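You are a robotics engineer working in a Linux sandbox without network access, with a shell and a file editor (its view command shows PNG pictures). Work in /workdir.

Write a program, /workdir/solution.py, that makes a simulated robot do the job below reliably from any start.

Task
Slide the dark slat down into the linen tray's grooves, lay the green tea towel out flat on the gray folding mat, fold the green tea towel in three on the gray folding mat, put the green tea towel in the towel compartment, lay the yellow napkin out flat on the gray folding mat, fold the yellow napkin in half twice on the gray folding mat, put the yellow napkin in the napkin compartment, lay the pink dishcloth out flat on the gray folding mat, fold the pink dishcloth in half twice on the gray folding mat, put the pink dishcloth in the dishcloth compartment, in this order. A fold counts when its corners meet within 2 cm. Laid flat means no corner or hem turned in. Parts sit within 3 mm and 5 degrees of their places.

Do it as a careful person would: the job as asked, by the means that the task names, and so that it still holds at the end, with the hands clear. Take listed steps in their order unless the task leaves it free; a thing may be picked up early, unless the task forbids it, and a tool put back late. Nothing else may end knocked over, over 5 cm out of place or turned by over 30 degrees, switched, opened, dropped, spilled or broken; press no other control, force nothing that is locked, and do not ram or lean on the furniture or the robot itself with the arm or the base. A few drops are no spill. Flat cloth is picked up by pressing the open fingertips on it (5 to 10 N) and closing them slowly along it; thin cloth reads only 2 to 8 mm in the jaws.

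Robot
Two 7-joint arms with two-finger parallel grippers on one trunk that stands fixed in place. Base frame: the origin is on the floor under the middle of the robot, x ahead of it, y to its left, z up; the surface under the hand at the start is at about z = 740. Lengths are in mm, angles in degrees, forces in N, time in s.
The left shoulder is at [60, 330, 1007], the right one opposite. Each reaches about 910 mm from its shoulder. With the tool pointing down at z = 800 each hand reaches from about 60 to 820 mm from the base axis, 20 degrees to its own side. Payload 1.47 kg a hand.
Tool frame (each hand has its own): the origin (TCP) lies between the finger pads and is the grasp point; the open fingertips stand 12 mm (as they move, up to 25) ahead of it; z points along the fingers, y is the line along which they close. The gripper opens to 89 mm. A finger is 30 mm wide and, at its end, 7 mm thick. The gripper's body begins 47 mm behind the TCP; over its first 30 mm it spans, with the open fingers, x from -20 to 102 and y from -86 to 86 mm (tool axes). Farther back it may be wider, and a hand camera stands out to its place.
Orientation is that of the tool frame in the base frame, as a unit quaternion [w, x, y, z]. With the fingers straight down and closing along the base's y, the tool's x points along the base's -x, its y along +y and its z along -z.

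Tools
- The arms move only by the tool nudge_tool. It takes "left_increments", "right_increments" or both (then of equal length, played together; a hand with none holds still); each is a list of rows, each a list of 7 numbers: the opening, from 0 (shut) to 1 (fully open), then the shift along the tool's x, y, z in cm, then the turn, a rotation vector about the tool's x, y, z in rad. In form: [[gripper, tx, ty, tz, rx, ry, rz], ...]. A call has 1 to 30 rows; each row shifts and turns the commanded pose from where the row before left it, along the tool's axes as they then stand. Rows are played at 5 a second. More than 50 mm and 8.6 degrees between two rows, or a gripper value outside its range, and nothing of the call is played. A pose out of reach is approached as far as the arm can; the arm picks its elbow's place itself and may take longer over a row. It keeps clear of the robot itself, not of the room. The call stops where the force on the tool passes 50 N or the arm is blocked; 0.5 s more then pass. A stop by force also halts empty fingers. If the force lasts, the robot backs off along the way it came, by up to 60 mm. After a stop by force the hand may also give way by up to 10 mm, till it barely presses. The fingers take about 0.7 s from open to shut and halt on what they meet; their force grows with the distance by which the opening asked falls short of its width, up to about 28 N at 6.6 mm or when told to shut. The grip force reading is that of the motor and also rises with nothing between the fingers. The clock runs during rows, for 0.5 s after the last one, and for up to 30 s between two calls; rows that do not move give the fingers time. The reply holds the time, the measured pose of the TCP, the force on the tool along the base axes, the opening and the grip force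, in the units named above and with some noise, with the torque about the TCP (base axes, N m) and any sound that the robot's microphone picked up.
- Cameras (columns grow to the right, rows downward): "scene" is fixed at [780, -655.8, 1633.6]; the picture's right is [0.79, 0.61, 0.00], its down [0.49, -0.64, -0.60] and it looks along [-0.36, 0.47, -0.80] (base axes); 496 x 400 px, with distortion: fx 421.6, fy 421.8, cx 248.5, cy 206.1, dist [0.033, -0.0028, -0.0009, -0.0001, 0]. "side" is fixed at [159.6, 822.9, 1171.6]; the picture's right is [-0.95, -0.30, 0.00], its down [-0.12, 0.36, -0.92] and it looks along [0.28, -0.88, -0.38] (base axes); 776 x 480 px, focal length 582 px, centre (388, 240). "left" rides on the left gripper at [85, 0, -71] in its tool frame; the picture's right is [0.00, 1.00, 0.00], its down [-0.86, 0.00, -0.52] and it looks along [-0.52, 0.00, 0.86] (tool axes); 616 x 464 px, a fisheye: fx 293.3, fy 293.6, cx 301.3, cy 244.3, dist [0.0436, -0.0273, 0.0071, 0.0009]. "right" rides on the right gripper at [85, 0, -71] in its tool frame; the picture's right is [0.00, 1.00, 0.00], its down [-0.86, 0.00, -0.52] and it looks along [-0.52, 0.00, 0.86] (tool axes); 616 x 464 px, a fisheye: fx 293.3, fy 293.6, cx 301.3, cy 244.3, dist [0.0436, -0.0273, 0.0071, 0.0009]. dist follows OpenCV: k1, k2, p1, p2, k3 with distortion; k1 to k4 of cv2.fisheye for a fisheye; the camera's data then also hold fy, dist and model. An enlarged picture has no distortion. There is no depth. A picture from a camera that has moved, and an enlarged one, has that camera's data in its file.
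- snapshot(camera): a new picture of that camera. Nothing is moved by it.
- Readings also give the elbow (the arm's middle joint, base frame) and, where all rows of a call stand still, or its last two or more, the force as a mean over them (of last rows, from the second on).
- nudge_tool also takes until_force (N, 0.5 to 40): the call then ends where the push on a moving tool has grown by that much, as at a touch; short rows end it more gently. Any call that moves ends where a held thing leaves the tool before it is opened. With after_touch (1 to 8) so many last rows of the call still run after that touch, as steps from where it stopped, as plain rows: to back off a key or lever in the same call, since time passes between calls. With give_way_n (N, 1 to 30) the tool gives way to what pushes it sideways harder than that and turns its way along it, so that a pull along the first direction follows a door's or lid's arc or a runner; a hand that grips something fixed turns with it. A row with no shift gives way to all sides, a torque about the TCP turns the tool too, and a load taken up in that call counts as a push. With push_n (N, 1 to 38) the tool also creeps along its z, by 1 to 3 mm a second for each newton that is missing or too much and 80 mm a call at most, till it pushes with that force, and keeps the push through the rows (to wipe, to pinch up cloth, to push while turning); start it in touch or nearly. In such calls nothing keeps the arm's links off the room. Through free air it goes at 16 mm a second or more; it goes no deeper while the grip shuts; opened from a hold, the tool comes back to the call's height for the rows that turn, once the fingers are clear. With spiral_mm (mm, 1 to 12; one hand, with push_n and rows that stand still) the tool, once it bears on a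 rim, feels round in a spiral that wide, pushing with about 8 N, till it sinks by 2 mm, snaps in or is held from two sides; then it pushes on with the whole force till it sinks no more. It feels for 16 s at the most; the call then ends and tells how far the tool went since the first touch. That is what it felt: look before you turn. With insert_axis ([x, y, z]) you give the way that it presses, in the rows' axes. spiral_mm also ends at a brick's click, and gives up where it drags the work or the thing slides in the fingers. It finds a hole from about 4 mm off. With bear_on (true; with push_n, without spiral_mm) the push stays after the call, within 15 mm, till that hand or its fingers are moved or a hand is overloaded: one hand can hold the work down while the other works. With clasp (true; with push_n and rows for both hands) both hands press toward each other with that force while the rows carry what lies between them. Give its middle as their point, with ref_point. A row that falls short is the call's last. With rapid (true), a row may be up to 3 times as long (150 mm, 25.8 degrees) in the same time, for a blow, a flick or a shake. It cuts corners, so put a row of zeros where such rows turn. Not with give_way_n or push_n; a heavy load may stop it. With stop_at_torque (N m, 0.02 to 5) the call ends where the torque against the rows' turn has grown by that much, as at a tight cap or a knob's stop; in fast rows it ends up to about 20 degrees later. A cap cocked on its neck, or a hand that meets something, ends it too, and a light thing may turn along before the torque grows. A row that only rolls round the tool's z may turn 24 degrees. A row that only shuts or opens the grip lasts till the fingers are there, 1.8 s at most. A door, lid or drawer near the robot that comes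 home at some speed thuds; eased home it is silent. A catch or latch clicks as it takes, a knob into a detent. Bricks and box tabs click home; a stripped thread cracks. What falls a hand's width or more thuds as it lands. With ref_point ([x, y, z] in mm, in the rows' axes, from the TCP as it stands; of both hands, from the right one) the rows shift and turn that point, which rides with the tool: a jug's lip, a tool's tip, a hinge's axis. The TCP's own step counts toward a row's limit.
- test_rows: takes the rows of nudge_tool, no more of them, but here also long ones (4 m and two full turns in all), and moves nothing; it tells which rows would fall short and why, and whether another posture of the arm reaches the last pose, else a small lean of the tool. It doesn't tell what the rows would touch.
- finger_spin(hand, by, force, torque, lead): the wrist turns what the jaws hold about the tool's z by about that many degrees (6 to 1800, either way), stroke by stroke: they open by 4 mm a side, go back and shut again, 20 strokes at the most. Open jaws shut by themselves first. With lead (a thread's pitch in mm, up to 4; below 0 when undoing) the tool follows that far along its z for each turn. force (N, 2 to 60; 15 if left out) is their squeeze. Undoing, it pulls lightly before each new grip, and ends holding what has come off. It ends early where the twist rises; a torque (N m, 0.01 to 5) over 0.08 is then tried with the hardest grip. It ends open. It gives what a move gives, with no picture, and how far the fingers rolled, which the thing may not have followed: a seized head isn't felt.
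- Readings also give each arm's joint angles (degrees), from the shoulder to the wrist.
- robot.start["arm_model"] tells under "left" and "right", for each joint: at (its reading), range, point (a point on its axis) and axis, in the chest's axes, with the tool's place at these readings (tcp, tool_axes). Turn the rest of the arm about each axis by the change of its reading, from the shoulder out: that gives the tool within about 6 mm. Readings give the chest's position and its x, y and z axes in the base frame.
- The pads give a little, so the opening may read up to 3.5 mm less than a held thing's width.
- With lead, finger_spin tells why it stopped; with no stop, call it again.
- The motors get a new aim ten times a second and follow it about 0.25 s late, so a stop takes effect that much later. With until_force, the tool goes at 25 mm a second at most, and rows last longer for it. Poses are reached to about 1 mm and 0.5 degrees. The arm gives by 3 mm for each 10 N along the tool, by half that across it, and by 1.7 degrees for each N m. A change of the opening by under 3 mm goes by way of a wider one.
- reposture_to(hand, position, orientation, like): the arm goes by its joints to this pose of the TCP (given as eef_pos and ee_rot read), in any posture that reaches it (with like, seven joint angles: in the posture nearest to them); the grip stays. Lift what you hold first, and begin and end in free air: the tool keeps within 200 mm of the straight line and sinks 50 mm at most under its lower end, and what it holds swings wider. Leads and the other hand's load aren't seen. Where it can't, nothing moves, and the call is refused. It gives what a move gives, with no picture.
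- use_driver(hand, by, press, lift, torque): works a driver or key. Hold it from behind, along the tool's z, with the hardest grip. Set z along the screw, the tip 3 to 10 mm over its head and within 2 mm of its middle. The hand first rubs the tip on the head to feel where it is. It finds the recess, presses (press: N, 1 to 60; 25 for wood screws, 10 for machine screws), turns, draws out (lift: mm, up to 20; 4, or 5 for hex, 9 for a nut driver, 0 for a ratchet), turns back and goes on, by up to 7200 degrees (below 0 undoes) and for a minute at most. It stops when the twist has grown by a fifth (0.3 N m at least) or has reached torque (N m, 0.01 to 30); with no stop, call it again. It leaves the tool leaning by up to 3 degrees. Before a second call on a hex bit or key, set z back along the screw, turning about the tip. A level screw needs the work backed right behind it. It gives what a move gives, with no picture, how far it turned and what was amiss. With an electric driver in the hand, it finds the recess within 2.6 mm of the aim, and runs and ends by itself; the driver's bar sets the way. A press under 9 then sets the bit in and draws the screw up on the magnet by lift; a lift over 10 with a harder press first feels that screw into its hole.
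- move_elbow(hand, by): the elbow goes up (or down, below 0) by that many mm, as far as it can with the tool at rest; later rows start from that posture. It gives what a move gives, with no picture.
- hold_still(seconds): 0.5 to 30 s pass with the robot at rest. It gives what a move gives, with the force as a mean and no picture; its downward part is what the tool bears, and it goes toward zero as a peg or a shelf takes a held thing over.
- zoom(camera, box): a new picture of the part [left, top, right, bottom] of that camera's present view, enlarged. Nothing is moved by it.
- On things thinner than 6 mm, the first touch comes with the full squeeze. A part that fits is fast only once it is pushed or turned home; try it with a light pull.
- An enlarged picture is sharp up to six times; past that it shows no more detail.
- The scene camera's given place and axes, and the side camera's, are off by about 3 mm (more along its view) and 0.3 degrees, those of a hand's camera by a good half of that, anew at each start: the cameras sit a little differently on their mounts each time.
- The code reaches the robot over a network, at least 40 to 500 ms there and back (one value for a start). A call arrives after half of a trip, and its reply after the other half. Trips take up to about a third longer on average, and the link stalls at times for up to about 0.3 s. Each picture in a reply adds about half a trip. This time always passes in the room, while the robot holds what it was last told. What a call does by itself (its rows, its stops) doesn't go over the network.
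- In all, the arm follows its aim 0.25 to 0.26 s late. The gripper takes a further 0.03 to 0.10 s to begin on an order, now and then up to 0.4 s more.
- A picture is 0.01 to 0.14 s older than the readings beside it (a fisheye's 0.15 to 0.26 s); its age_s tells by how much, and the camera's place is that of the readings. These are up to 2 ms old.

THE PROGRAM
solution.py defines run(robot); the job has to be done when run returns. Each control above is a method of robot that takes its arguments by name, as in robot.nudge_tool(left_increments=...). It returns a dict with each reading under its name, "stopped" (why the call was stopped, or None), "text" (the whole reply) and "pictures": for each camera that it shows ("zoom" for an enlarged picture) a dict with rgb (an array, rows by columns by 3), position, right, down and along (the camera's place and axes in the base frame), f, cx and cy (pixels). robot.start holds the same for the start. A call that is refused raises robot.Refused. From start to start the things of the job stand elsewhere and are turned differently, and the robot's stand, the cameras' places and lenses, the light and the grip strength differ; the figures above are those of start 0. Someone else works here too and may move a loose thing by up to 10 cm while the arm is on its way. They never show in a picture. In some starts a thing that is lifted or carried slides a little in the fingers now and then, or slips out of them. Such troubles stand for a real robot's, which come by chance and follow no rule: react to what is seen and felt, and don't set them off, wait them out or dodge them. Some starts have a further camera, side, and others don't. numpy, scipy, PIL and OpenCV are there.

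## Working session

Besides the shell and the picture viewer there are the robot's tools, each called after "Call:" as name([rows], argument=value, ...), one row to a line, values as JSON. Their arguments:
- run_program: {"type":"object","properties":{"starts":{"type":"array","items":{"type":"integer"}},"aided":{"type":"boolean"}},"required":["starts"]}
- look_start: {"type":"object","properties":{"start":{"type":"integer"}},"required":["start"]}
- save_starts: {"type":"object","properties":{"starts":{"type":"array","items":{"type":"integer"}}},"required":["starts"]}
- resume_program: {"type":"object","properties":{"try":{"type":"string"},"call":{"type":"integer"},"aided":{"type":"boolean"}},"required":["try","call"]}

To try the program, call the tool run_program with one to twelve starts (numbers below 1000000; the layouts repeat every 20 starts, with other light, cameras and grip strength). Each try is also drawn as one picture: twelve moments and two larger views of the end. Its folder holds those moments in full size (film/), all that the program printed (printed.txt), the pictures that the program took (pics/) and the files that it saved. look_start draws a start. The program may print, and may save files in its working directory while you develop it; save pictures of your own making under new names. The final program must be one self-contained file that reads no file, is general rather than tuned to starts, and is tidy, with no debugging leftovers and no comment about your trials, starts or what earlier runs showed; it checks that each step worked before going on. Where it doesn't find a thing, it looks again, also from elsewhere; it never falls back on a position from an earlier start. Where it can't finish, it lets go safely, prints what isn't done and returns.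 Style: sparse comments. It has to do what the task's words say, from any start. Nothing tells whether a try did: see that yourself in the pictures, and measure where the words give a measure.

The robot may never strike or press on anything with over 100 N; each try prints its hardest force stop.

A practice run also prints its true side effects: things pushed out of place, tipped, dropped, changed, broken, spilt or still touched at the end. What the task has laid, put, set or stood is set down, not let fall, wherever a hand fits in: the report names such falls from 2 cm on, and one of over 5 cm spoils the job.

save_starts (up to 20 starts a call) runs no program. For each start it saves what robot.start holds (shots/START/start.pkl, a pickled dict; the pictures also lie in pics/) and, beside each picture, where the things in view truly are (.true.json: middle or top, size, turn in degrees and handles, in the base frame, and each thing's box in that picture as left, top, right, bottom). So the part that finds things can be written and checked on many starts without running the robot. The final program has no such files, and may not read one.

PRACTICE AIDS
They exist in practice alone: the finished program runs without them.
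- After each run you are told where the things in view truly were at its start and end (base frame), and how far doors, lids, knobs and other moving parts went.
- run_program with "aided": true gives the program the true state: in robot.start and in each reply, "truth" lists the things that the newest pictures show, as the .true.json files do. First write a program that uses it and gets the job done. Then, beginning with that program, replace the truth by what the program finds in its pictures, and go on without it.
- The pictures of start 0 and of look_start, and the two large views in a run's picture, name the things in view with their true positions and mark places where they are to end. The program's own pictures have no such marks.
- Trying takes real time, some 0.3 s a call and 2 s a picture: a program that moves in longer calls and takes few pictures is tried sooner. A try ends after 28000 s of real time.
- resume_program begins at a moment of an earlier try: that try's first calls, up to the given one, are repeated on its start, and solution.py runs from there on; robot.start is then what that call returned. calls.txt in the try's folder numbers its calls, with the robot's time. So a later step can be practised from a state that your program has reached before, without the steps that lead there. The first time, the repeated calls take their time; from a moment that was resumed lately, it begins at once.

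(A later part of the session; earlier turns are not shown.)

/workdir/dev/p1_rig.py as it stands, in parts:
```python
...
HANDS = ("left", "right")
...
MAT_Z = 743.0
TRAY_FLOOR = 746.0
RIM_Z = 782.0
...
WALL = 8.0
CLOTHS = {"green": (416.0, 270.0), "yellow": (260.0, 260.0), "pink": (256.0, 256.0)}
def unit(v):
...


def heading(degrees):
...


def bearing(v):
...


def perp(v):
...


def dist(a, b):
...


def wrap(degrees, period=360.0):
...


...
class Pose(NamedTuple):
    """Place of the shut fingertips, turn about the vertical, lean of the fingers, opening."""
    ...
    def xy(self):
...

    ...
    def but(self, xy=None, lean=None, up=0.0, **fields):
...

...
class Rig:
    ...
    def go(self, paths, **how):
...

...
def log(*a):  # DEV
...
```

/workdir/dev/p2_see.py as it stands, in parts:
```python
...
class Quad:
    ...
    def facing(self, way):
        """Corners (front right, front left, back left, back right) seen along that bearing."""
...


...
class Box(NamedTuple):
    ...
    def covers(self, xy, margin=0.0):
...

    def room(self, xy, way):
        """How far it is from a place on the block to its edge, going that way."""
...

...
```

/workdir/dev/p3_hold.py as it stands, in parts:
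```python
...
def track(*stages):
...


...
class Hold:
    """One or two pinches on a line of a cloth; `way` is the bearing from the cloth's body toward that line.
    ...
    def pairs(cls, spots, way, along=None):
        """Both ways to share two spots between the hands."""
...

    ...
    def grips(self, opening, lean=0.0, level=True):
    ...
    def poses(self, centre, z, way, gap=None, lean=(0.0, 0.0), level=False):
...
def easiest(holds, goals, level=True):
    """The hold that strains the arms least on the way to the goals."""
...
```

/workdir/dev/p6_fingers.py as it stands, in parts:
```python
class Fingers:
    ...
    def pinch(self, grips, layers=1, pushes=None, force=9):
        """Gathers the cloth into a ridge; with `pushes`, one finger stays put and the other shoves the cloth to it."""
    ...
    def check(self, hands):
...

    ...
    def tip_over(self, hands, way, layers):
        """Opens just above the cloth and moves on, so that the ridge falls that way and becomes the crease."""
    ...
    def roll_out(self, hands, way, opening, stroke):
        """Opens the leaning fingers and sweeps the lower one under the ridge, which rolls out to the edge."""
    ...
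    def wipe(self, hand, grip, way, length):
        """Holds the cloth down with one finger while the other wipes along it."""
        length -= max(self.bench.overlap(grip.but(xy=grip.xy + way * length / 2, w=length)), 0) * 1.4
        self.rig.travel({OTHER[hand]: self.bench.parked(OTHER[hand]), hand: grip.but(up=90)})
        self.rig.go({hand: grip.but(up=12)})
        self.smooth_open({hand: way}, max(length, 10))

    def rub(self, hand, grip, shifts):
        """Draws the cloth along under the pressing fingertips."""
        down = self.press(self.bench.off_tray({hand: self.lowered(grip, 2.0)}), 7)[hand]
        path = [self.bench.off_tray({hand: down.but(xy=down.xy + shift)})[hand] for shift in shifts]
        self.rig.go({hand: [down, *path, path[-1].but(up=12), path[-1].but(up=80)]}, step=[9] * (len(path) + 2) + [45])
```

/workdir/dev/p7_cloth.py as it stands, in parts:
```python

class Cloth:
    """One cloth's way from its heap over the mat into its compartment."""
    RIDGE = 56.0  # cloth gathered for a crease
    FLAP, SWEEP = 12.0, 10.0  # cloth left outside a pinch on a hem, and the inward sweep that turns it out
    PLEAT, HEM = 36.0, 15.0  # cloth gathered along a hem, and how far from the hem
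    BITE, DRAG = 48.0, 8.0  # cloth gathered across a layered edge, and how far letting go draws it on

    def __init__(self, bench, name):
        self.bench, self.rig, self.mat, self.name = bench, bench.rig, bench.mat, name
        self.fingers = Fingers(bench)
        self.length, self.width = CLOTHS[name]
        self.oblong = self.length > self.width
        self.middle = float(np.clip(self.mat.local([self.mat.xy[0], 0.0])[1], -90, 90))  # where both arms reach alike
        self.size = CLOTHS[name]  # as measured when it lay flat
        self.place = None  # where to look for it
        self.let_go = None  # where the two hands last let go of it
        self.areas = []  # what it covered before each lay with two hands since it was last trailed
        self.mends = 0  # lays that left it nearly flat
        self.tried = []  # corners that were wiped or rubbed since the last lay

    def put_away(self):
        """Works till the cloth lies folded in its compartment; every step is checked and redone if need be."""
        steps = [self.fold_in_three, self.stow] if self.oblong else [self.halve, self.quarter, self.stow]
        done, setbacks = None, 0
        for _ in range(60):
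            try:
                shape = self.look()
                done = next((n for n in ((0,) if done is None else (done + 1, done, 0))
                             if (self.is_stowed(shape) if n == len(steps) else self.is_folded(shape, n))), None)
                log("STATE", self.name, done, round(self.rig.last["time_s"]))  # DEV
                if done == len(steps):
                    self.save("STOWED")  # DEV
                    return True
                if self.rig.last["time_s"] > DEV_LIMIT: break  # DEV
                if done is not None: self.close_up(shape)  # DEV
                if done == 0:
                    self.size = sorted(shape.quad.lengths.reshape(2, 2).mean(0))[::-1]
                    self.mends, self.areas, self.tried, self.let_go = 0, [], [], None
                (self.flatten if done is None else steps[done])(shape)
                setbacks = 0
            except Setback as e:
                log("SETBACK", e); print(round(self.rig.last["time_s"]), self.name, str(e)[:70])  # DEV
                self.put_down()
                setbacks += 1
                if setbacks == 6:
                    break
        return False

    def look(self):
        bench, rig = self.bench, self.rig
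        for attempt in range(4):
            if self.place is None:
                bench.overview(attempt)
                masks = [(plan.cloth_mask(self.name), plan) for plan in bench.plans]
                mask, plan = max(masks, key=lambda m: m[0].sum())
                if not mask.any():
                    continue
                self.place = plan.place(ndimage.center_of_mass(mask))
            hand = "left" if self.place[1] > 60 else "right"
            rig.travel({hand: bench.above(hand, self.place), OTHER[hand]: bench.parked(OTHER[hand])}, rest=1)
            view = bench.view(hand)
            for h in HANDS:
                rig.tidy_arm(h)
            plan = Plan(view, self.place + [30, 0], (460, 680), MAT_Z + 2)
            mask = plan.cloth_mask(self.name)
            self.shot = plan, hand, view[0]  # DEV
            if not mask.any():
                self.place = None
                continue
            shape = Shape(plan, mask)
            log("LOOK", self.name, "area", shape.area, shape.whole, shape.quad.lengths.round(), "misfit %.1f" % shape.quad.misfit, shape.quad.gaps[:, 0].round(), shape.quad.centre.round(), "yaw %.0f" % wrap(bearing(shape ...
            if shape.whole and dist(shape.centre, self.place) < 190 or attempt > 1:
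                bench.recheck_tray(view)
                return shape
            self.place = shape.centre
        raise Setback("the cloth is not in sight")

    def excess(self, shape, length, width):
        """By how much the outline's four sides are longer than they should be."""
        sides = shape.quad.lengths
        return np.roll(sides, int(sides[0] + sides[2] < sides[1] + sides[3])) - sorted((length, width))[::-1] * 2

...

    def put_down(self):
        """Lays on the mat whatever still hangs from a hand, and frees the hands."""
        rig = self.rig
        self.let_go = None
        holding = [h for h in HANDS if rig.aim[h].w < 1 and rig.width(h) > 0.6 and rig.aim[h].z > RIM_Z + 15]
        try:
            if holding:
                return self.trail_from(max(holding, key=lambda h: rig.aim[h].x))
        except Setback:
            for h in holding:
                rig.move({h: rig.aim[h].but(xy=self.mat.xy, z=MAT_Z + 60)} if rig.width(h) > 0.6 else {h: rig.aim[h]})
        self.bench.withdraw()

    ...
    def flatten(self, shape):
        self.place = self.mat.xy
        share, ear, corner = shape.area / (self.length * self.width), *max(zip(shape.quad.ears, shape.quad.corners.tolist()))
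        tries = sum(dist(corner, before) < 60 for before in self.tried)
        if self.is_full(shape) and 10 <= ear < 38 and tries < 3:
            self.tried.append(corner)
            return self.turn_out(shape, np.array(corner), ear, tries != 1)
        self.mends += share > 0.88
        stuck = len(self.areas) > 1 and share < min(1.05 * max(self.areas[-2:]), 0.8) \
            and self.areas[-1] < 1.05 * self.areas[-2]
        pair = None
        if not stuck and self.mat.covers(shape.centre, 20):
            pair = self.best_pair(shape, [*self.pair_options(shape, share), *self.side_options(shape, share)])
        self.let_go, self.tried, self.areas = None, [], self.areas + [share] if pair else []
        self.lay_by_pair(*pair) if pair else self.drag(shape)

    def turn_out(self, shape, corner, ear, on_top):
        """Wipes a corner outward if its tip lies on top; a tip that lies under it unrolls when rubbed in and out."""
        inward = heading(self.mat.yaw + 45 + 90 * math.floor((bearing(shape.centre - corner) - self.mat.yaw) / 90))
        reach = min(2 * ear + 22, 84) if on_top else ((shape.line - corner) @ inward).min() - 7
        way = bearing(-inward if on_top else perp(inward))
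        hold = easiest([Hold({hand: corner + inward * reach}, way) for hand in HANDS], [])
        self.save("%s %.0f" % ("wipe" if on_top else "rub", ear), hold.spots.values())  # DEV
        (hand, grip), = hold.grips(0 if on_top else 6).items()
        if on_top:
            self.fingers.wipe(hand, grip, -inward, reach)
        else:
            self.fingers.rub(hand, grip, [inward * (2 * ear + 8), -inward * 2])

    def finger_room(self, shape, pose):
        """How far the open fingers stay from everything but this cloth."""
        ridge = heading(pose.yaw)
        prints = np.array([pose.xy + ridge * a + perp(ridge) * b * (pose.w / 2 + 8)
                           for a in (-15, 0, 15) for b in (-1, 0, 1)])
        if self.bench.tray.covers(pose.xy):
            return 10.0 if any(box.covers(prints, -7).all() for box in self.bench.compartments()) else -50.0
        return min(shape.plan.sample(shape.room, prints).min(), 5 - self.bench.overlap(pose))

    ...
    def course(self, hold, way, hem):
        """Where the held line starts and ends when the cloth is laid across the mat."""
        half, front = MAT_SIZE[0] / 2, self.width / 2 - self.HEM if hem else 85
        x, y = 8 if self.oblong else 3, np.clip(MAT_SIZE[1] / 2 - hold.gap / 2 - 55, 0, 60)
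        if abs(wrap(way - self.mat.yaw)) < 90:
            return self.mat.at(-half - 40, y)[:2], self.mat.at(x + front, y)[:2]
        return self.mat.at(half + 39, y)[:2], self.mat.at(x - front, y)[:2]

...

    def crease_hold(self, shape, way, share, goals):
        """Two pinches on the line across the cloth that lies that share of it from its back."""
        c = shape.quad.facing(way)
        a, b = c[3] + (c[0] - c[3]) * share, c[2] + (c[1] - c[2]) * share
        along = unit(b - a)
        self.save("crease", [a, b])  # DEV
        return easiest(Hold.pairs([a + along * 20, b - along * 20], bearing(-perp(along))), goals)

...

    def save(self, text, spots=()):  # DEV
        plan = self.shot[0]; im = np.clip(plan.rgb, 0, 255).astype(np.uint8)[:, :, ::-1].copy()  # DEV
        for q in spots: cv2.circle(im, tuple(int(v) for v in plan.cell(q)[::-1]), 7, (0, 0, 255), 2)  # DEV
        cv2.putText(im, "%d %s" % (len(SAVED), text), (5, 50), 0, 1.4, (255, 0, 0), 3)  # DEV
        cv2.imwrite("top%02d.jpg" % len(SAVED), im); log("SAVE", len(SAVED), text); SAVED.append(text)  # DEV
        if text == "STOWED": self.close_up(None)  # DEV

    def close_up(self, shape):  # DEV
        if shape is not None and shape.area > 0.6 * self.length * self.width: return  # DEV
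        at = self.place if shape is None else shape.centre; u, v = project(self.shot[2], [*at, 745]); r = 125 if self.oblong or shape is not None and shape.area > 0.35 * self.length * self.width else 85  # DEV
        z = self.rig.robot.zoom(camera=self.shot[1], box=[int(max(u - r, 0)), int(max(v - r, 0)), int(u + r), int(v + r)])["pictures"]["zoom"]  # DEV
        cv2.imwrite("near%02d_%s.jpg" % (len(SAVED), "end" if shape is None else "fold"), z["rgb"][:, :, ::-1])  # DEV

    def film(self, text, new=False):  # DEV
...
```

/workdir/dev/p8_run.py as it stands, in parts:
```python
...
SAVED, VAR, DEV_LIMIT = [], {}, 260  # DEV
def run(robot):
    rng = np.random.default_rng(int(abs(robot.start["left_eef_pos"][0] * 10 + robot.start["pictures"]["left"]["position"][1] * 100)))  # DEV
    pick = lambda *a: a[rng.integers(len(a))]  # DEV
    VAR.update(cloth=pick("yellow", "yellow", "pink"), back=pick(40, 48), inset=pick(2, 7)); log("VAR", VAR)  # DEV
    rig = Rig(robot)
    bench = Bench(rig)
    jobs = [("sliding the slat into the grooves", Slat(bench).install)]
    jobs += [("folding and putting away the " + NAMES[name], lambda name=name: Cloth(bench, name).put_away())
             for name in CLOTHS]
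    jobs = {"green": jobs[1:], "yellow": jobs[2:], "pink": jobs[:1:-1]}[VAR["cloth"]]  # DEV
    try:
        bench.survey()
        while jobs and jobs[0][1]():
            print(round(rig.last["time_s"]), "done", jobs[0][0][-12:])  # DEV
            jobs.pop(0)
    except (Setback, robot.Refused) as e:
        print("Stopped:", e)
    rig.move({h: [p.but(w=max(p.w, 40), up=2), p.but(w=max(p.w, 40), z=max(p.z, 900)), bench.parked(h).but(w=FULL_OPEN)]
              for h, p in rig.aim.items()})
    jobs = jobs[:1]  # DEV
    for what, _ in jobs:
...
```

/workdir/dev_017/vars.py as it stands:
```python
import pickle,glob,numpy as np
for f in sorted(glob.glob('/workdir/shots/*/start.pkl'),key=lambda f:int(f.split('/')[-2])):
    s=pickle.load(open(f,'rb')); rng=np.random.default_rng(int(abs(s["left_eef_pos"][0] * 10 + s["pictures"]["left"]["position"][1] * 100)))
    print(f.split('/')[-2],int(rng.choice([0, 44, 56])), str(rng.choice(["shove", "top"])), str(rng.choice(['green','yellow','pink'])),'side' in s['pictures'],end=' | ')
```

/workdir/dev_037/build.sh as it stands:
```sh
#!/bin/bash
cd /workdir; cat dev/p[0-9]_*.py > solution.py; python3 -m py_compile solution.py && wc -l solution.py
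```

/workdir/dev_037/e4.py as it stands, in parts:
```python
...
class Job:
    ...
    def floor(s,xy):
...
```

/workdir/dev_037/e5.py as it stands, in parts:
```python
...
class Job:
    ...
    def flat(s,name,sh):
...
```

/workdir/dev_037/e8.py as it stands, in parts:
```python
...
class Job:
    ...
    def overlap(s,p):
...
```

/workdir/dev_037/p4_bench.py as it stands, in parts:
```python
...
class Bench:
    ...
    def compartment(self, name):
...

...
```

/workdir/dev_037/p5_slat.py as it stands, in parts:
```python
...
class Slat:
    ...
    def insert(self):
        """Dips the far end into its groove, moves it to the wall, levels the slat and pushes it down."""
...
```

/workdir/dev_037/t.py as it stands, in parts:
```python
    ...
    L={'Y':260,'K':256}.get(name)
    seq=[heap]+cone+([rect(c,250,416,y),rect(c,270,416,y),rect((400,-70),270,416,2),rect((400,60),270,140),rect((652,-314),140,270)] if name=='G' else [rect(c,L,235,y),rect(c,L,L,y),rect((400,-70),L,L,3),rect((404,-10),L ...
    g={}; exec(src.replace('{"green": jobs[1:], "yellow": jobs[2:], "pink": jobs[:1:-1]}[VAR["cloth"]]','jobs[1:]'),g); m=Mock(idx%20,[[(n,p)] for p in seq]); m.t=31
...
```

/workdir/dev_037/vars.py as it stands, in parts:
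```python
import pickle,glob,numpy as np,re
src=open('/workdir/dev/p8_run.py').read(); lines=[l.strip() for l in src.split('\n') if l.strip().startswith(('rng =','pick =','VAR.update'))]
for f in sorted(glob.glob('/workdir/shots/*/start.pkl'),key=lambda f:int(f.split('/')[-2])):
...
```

View /tmp/o.png

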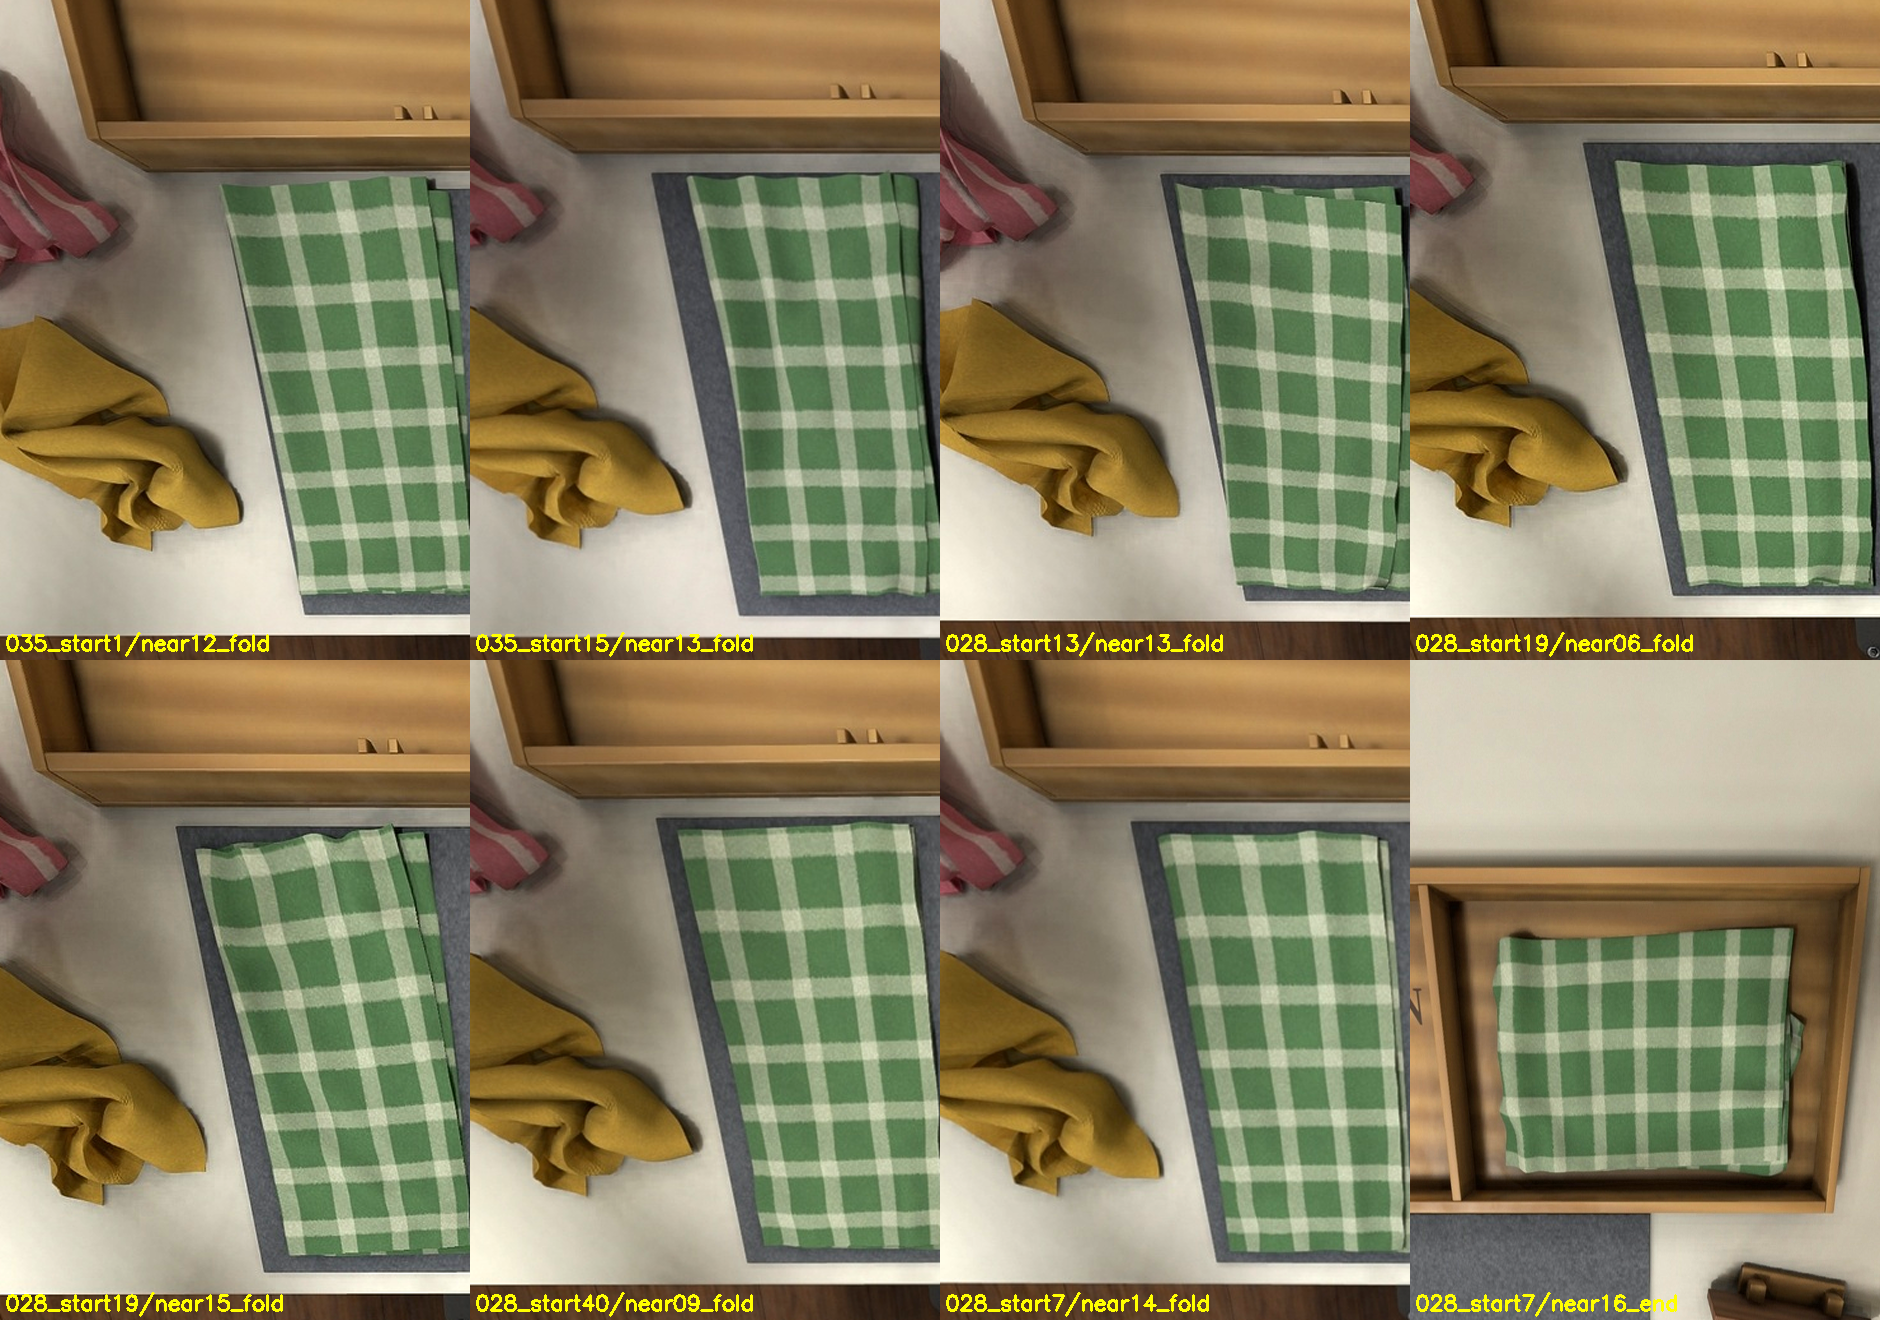

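```bash
cd /workdir; cp -r dev dev_040; python3 - <<'E'
import re
p='dev/p7_cloth.py'; s=open(p).read()
def sub(a,b):
    global s
    assert s.count(a)==1,(s.count(a),a); s=s.replace(a,b)
def between(a,b,new):
    global s
    i=s.index(a); j=s.index(b,i); s=s[:i]+new+s[j:]

sub('''

class Cloth:''','''

class Stage(NamedTuple):
    """A step, and the size that it leaves, across and along the mat, with how far each may be under and over."""
    step: object
    deep: tuple
    wide: tuple


class Cloth:''')
sub('''    RIDGE = 56.0  # cloth gathered for a crease
''','')
sub('''        self.size = CLOTHS[name]  # as measured when it lay flat
''','''        self.stages = self.stages_for(self.width, self.length)
''')
sub("corners that were wiped or rubbed since","corners that were wiped since")
between("    def put_away(self):","    def look(self):",'''    def stages_for(self, deep, wide):
        """Layers that miss each other make the outline larger than a true fold's; a pleat only makes it smaller."""
        if self.oblong:
            return [Stage(self.fold_in_three, (deep, -17, 18), (wide / 3, -17, 10)),
                    Stage(self.stow, (wide / 3, -19, 15), (deep, -26, 18))]
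        half = (deep + wide) / 4
        return [Stage(self.halve, (2 * half, -17, 16), (half, -17, 9)),
                Stage(self.quarter, (half, -14, 9), (half, -17, 13)),
                Stage(self.rehang, (half, -26, 10), (half, -17, 14)),
                Stage(self.stow, (half, -26, 13), (half, -19, 15))]

    def put_away(self):
        """Works till the cloth lies folded in its compartment; every step is checked and redone if need be."""
        expected, setbacks = [0], 0
        for _ in range(80):
            try:
                shape = self.look()
                done = next((n for n in expected if self.has_reached(shape, n)), None)
                log("STATE", self.name, done, round(self.rig.last["time_s"]))  # DEV
                if done == len(self.stages):
                    self.save("STOWED")  # DEV
                    return True
                if done is not None or len(expected) > 1: self.close_up(shape)  # DEV
                if self.rig.last["time_s"] > DEV_LIMIT: break  # DEV
                expected = [done or 0, 0]
                if done is None:
                    expected = [0]  # DEV
                    self.flatten(shape)
                else:
                    if done == 0:
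                        sides = self.sides(shape)
                        self.stages = self.stages_for(sides[:2].mean(), sides[2:].mean())
                    self.mends, self.areas, self.tried, self.let_go = 0, [], [], None
                    self.stages[done].step(shape)
                    expected.insert(0, done + 1)
                setbacks = 0
            except Setback as e:
                log("SETBACK", e); print(round(self.rig.last["time_s"]), self.name, str(e)[:70])  # DEV
                self.put_down()
                setbacks += 1
                if setbacks == 6:
                    break
        return False

''')
between("    def excess(self, shape","    def put_down(self):",'''    def sides(self, shape):
        """The lengths of the outline's two sides across the mat and of its two sides along it."""
        c = shape.quad.facing(self.mat.yaw)
        return np.linalg.norm(c[[0, 1, 0, 2]] - c[[3, 2, 1, 3]], axis=1)

    def is_full(self, shape):
        excess = self.sides(shape) - np.repeat([self.width, self.length], 2)
        scale = np.clip(max(excess[:2].mean(), excess[2:].mean()), -3, 3)
        return excess.min() > scale - 9 and excess.max() < 15 and shape.area > 0.92 * self.length * self.width

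    def has_reached(self, shape, stage):
        """Whether the cloth lies as it should after so many steps; none is flat."""
        quad = shape.quad
        if not stage:
            allowed = 10 + max(self.mends - 2, 0) ** 2 / 2
            return self.is_full(shape) and max(quad.misfit, quad.ears.max()) < allowed \\
                and self.mat.covers(quad.corners, 10).all()
        size, under, over = np.repeat(self.stages[stage - 1][1:], 2, axis=0).T
        excess = self.sides(shape) - size
        log("EXCESS", stage, excess.round(1))  # DEV
        if stage == len(self.stages):
            placed = self.bench.compartment(self.name).covers(shape.line, 4).all()
        else:
            placed = self.mat.covers(quad.corners, 16).all()
        return placed and quad.misfit < 14 and (under < excess).all() and (excess < over).all()

''')
sub("and tries < 3:","and tries < 2:")
sub("self.turn_out(shape, np.array(corner), ear, tries != 1)","self.turn_out(shape, np.array(corner), ear)")
between("    def turn_out(self","    def finger_room",'''    def turn_out(self, shape, corner, ear):
        """Wipes a corner outward, in case its tip lies on top."""
        inward = heading(self.mat.yaw + 45 + 90 * math.floor((bearing(shape.centre - corner) - self.mat.yaw) / 90))
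        reach = min(2 * ear + 22, 84)
        hold = easiest([Hold({hand: corner + inward * reach}, bearing(-inward)) for hand in HANDS], [])
        self.save("wipe %.0f" % ear, hold.spots.values())  # DEV
        (hand, grip), = hold.grips(0).items()
        self.fingers.wipe(hand, grip, -inward, reach)

''')
sub("x, y = 8 if self.oblong else 3,","x, y = 4 if self.oblong else -3,")
between("    def crease_hold(self","    def save(self",'''    def take_crease(self, shape, way, share, ridge, goals):
        """Pinches both ends of the line that lies that share of the cloth from its back; the front stays put."""
        c = shape.quad.facing(way)
        a, b = c[3] + (c[0] - c[3]) * share, c[2] + (c[1] - c[2]) * share
        along = unit(b - a)
        self.save("crease", [a, b])  # DEV
        hold = easiest(Hold.pairs([a + along * 20, b - along * 20], bearing(-perp(along))), goals)
        self.fingers.pinch(hold.grips(ridge, -1.5), pushes={h: heading(hold.way) for h in HANDS}, force=10)
        hold.centre = hold.centre + heading(hold.way) * ridge / 2
        return hold

    def drop_crease(self, way, layers):
        self.let_go = np.array([self.rig.aim[h].xy for h in HANDS])
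        self.fingers.tip_over(HANDS, way, layers)

    def fold_in_three(self, shape):
        """Carries the line a third from the back to the front edge; the cloth falls into three layers."""
        way, ridge = self.mat.yaw + 90, 44.0
        c = shape.quad.facing(way)
        front, rise = (c[0] + c[1]) / 2, self.sides(shape)[2:].mean() / 3 - ridge / 2
        hold = self.take_crease(shape, way, 1 / 3, ridge, [(front, way)])
        at = lambda on, up: hold.poses(hold.centre + heading(hold.way) * on, MAT_Z + up, hold.way)
        self.rig.go(track(at(18, 55), at(rise - 22, rise), at(rise + 8, rise + 2)), rest=1)
        self.fingers.check(HANDS)
        self.rig.go(track(at(1.5 * rise, 0.8 * rise), at(1.83 * rise, 0.4 * rise), at(2 * rise - 5, 8)), step=25, rest=1)
        self.drop_crease(hold.way, 3)

    def halve(self, shape):
        """Lifts the cloth by its middle line, so that the halves hang together, and lays it down again."""
        way, ridge = self.mat.yaw + 90, 56.0
        hang = (self.length - ridge) / 2
        end = self.mat.at(3, self.middle + 8)[:2] + heading(way) * (hang - self.length / 4)
        start = end - heading(way) * (hang + 60)
        hold = self.take_crease(shape, self.mat.yaw, 0.5, ridge, [(start, way), (end, way)])
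        at = lambda back, height, lean: hold.poses(end - heading(way) * back, MAT_Z + height, way, lean=-lean * heading(way))
        self.rig.go(hold.poses(hold.centre - heading(hold.way) * ridge / 2, MAT_Z + self.length / 2 + 10, hold.way))
        entry = self.entry(hold, start, way, hang)
        self.rig.go(entry[0], rest=1)
        self.fingers.check(HANDS)
        self.rig.go(track(entry[1], at(35, 28, 20), at(0, 9, 30)), step=[35, 40, 15], rest=1)
        self.drop_crease(way, 2)

    def take_edge(self, shape, hands, layers, goal):
        """Shoves the near edge into a ridge, which catches every layer; gives the hold and the length that is left."""
        self.BITE = VAR["bite"] if layers == 4 else 48  # DEV
        aside = 44 * (len(hands) - 1)
        edge, out, length = shape.edge(self.mat.yaw + 180, aside + 16)
        opening = self.BITE + float(np.clip(self.mat.room(edge, out) - 7, -8, 5))
        spots = [edge - out * (self.BITE - opening / 2) + perp(out) * k * aside for k in (1, -1)]
        hold = easiest(Hold.pairs(spots, bearing(out)) if aside else [Hold({hands[0]: spots[0]}, bearing(out))], [goal])
        self.save("edge %.0f" % self.mat.room(edge, out), hold.spots.values())  # DEV
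        self.fingers.pinch(hold.grips(opening, 2.0 + layers), layers, {h: -out for h in hands}, 7.5 if aside else 9)
        hold.centre = edge - out * self.BITE
        return hold, length - self.BITE

    def peel(self, hold, hang, top):
        """Two stages that lift a held edge back over the cloth till it hangs."""
        over = hold.centre - heading(hold.way) * (0.75 * hang - self.BITE / 2)
        return hold.poses(over, MAT_Z + 0.8 * hang + 20, hold.way), hold.poses(over, top, hold.way)

    def quarter(self, shape):
        """Folds the strip's near end over to its far end, short of it by what the fingers have gathered."""
        c = shape.quad.facing(self.mat.yaw)
        far, back = (c[0] + c[1]) / 2, bearing(perp(c[1] - c[0]))
        hold, _ = self.take_edge(shape, HANDS, 2, (far, back))
        pull = heading(back) * max(self.bench.overlap(Pose(*far, MAT_Z, back + 90)) + 6, 0)
        start, end = hold.centre + pull, far + pull + heading(back) * (self.BITE + 3)
        arc = [hold.poses(start + (end - start) * (1 - math.cos(t * math.pi)) / 2,
                          MAT_Z + 9 + 4 * t + 0.45 * dist(start, end) * math.sin(t * math.pi),
                          hold.way + t * wrap(back - hold.way), level=True) for t in np.linspace(0, 1, 9)]
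        self.rig.go(track(*arc), step=25, rest=1)
        self.fingers.check(HANDS)
        self.place = end
        self.fingers.tip_over(HANDS, back + 180, VAR["tip"])

    def rehang(self, shape):
        """Hangs the cloth by its new crease, so that the gathered end drops straight, and lays it down again."""
        way, end = self.mat.yaw + 180, self.mat.at(-20, self.middle)[:2]
        hold, hang = self.take_edge(shape, HANDS, 4, (end, way))
        ahead = heading(way)
        at = lambda back, height, lean: hold.poses(end - ahead * back, MAT_Z + height, way, lean=lean * ahead)
        entry = self.entry(hold, end - ahead * (hang + 55), way, hang)
        self.rig.go(track(*self.peel(hold, hang, MAT_Z + hang + 30), entry[0]), rest=1)
        self.fingers.check(HANDS)
        self.film("hang", new=True)  # DEV
        self.rig.go(track(entry[1], at(35, 30, 11), at(0, 12, 22)), step=[35, 40, 20], rest=1)
        self.film("laid")  # DEV
        self.place = end
        self.fingers.roll_out(HANDS, way, 26, VAR["stroke"])

    def stow(self, shape):
        """Takes the folded cloth by its near edge and draws it over the rim into its compartment."""
        box = self.bench.compartment(self.name)
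        hand = "left" if box.xy[1] > 60 else "right"
        if self.oblong:
            way, wall, layers, lean = box.yaw + 90, box.size[1] / 2, 3, 35
        else:
            way, wall, layers, lean = box.yaw, box.size[0] / 2, 4, 22
        hold, hang = self.take_edge(shape, [hand], layers, (box.xy, way))
        ahead, top = heading(way), RIM_Z + hang + 25
        at = lambda along, z, lean=0.0: hold.poses(box.xy + ahead * along, z, way, lean=lean * ahead)
        start, end = -wall - WALL - 8, (hang - self.BITE - self.DRAG) / 2
        self.rig.go(track(*self.peel(hold, hang, top), at(start, top)), rest=1)
        self.fingers.check(hold.hands)
        self.place = box.xy
        self.rig.go(track(at(start, top - 48), at(start + 0.65 * hang, RIM_Z + 0.6 * hang - 10),
                          at(end - 30, RIM_Z + 14, lean / 2), at(end, TRAY_FLOOR + 12, lean)), step=25, rest=1)
        self.fingers.roll_out([hand], way, 26, 12)

''')
sub('''[int(max(u - r, 0)), int(max(v - r, 0)), int(u + r), int(v + r)]''','''[int(max(u - r, 0)), int(max(v - r, 0)), int(min(u + r, 615)), int(min(v + r, 463))]''')
sub("r = 125 if self.oblong or shape is not None and shape.area > 0.35 * self.length * self.width else 85","r = 125 if self.oblong or shape is not None and shape.area > 0.35 * self.length * self.width else 70")
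sub("""        if shape is not None and shape.area > 0.6 * self.length * self.width: return  # DEV
""","""        if shape is not None and shape.area > 0.65 * self.length * self.width: return  # DEV
""")
open(p,'w').write(s)

p='dev/p6_fingers.py'; s=open(p).read()
s=s[:s.index("\n    def rub(self")]
sub("length -= max(self.bench.overlap(grip.but(xy=grip.xy + way * length / 2, w=length)), 0) * 1.4","length -= max(self.bench.overlap(grip.but(xy=grip.xy + way * length / 2, w=length)) - 4, 0) * 1.4")
open(p,'w').write(s)

p='dev/p8_run.py'; s=open(p).read()
sub('VAR.update(cloth=pick("yellow", "yellow", "pink"), back=pick(40, 48), inset=pick(2, 7))','VAR.update(cloth=pick("yellow", "green", "pink"), bite=pick(38, 48), stroke=pick(12, 22), tip=pick(2, 4))')
sub("{}, 260","{}, 400")
open(p,'w').write(s)
E
cat dev/vars.py; sed -i 's/rect((404,-10),130,130,y),rect((652/rect((464,-10),130,130,y),rect((400,-10),130,130,y),rect((652/' dev/t.py; bash dev/build.sh; python3 dev/t.py 0 6
```

```text
import pickle,glob,numpy as np,re
src=open('/workdir/dev/p8_run.py').read(); lines=[l.strip() for l in src.split('\n') if l.strip().startswith(('rng =','pick =','VAR.update'))]
for f in sorted(glob.glob('/workdir/shots/*/start.pkl'),key=lambda f:int(f.split('/')[-2])):
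    class R: start=pickle.load(open(f,'rb'))
    g=dict(np=np,robot=R,VAR={},CLOTHS=['green','yellow','pink'],log=lambda *a:None); exec('\n'.join(lines),g)
    print(f.split('/')[-2],*g['VAR'].values(),end=' | ')
1781 solution.py
159 done en tea towel
== 0 green 161 6 7 ['drag', 'drag', '2.2 0 hem', 'crease', 'crease', 'edge 8', 'STOWED']
186 done ellow napkin
== 1 yellow 189 8 9 ['drag', '0.7 180 hem', '2.0 0 hem', 'crease', 'crease', 'edge 16', 'edge 142', 'edge 77', 'STOWED']
192 done nk dishcloth
== 2 pink 195 8 9 ['drag', '2.0 0 hem', '2.0 0 hem', 'crease', 'crease', 'edge 18', 'edge 141', 'edge 77', 'STOWED']
163 done en tea towel
== 3 green 165 6 7 ['drag', '0.5 0 diag', '2.2 0 hem', '2.1 180 hem', 'crease', 'edge 8', 'STOWED']
187 done ellow napkin
== 4 yellow 190 8 9 ['drag', '1.9 180 hem', '1.9 0 hem', 'crease', 'crease', 'edge 17', 'edge 142', 'edge 78', 'STOWED']
191 done nk dishcloth
== 5 pink 194 8 9 ['drag', '0.6 180 hem', '1.9 0 hem', 'crease', 'crease', 'edge 18', 'edge 140', 'edge 77', 'STOWED']
```

```bash
cd /workdir; python3 dev/vars.py | tr '|' '\n' | sort -k2,2 -k3,3 -k4,4 -k5,5 | column -c 160
```

```text
bash: column: command not found
```

```bash
cd /workdir; python3 dev/vars.py | tr '|' '\n' | sed 's/^ //' | sort -k2,2 -k3,3 -k4,4 -k5,5 | tr '\n' '|'
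```

```text
34 green 38 12 2 |48 green 38 12 4 |51 green 38 12 4 |3 green 38 22 2 |36 green 38 22 2 |30 green 38 22 4 |8 green 38 22 4 |17 green 48 12 2 |2 green 48 12 2 |42 green 48 12 2 |9 green 48 12 2 |39 green 48 12 4 |12 pink 38 12 2 |18 pink 38 12 2 |43 pink 38 12 2 |49 pink 38 12 2 |14 pink 38 12 4 |35 pink 38 22 2 |37 pink 38 22 2 |38 pink 38 22 4 |50 pink 38 22 4 |0 pink 48 12 2 |16 pink 48 12 2 |44 pink 48 12 2 |47 pink 48 12 2 |10 pink 48 12 4 |4 pink 48 12 4 |6 pink 48 12 4 |11 pink 48 22 2 |45 pink 48 22 4 |13 yellow 38 12 4 |19 yellow 38 22 2 |52 yellow 38 22 4 |40 yellow 48 12 2 |41 yellow 48 12 2 |5 yellow 48 12 2 |7 yellow 48 12 2 |1 yellow 48 12 4 |46 yellow 48 22 2 |15 yellow 48 22 4 |
```

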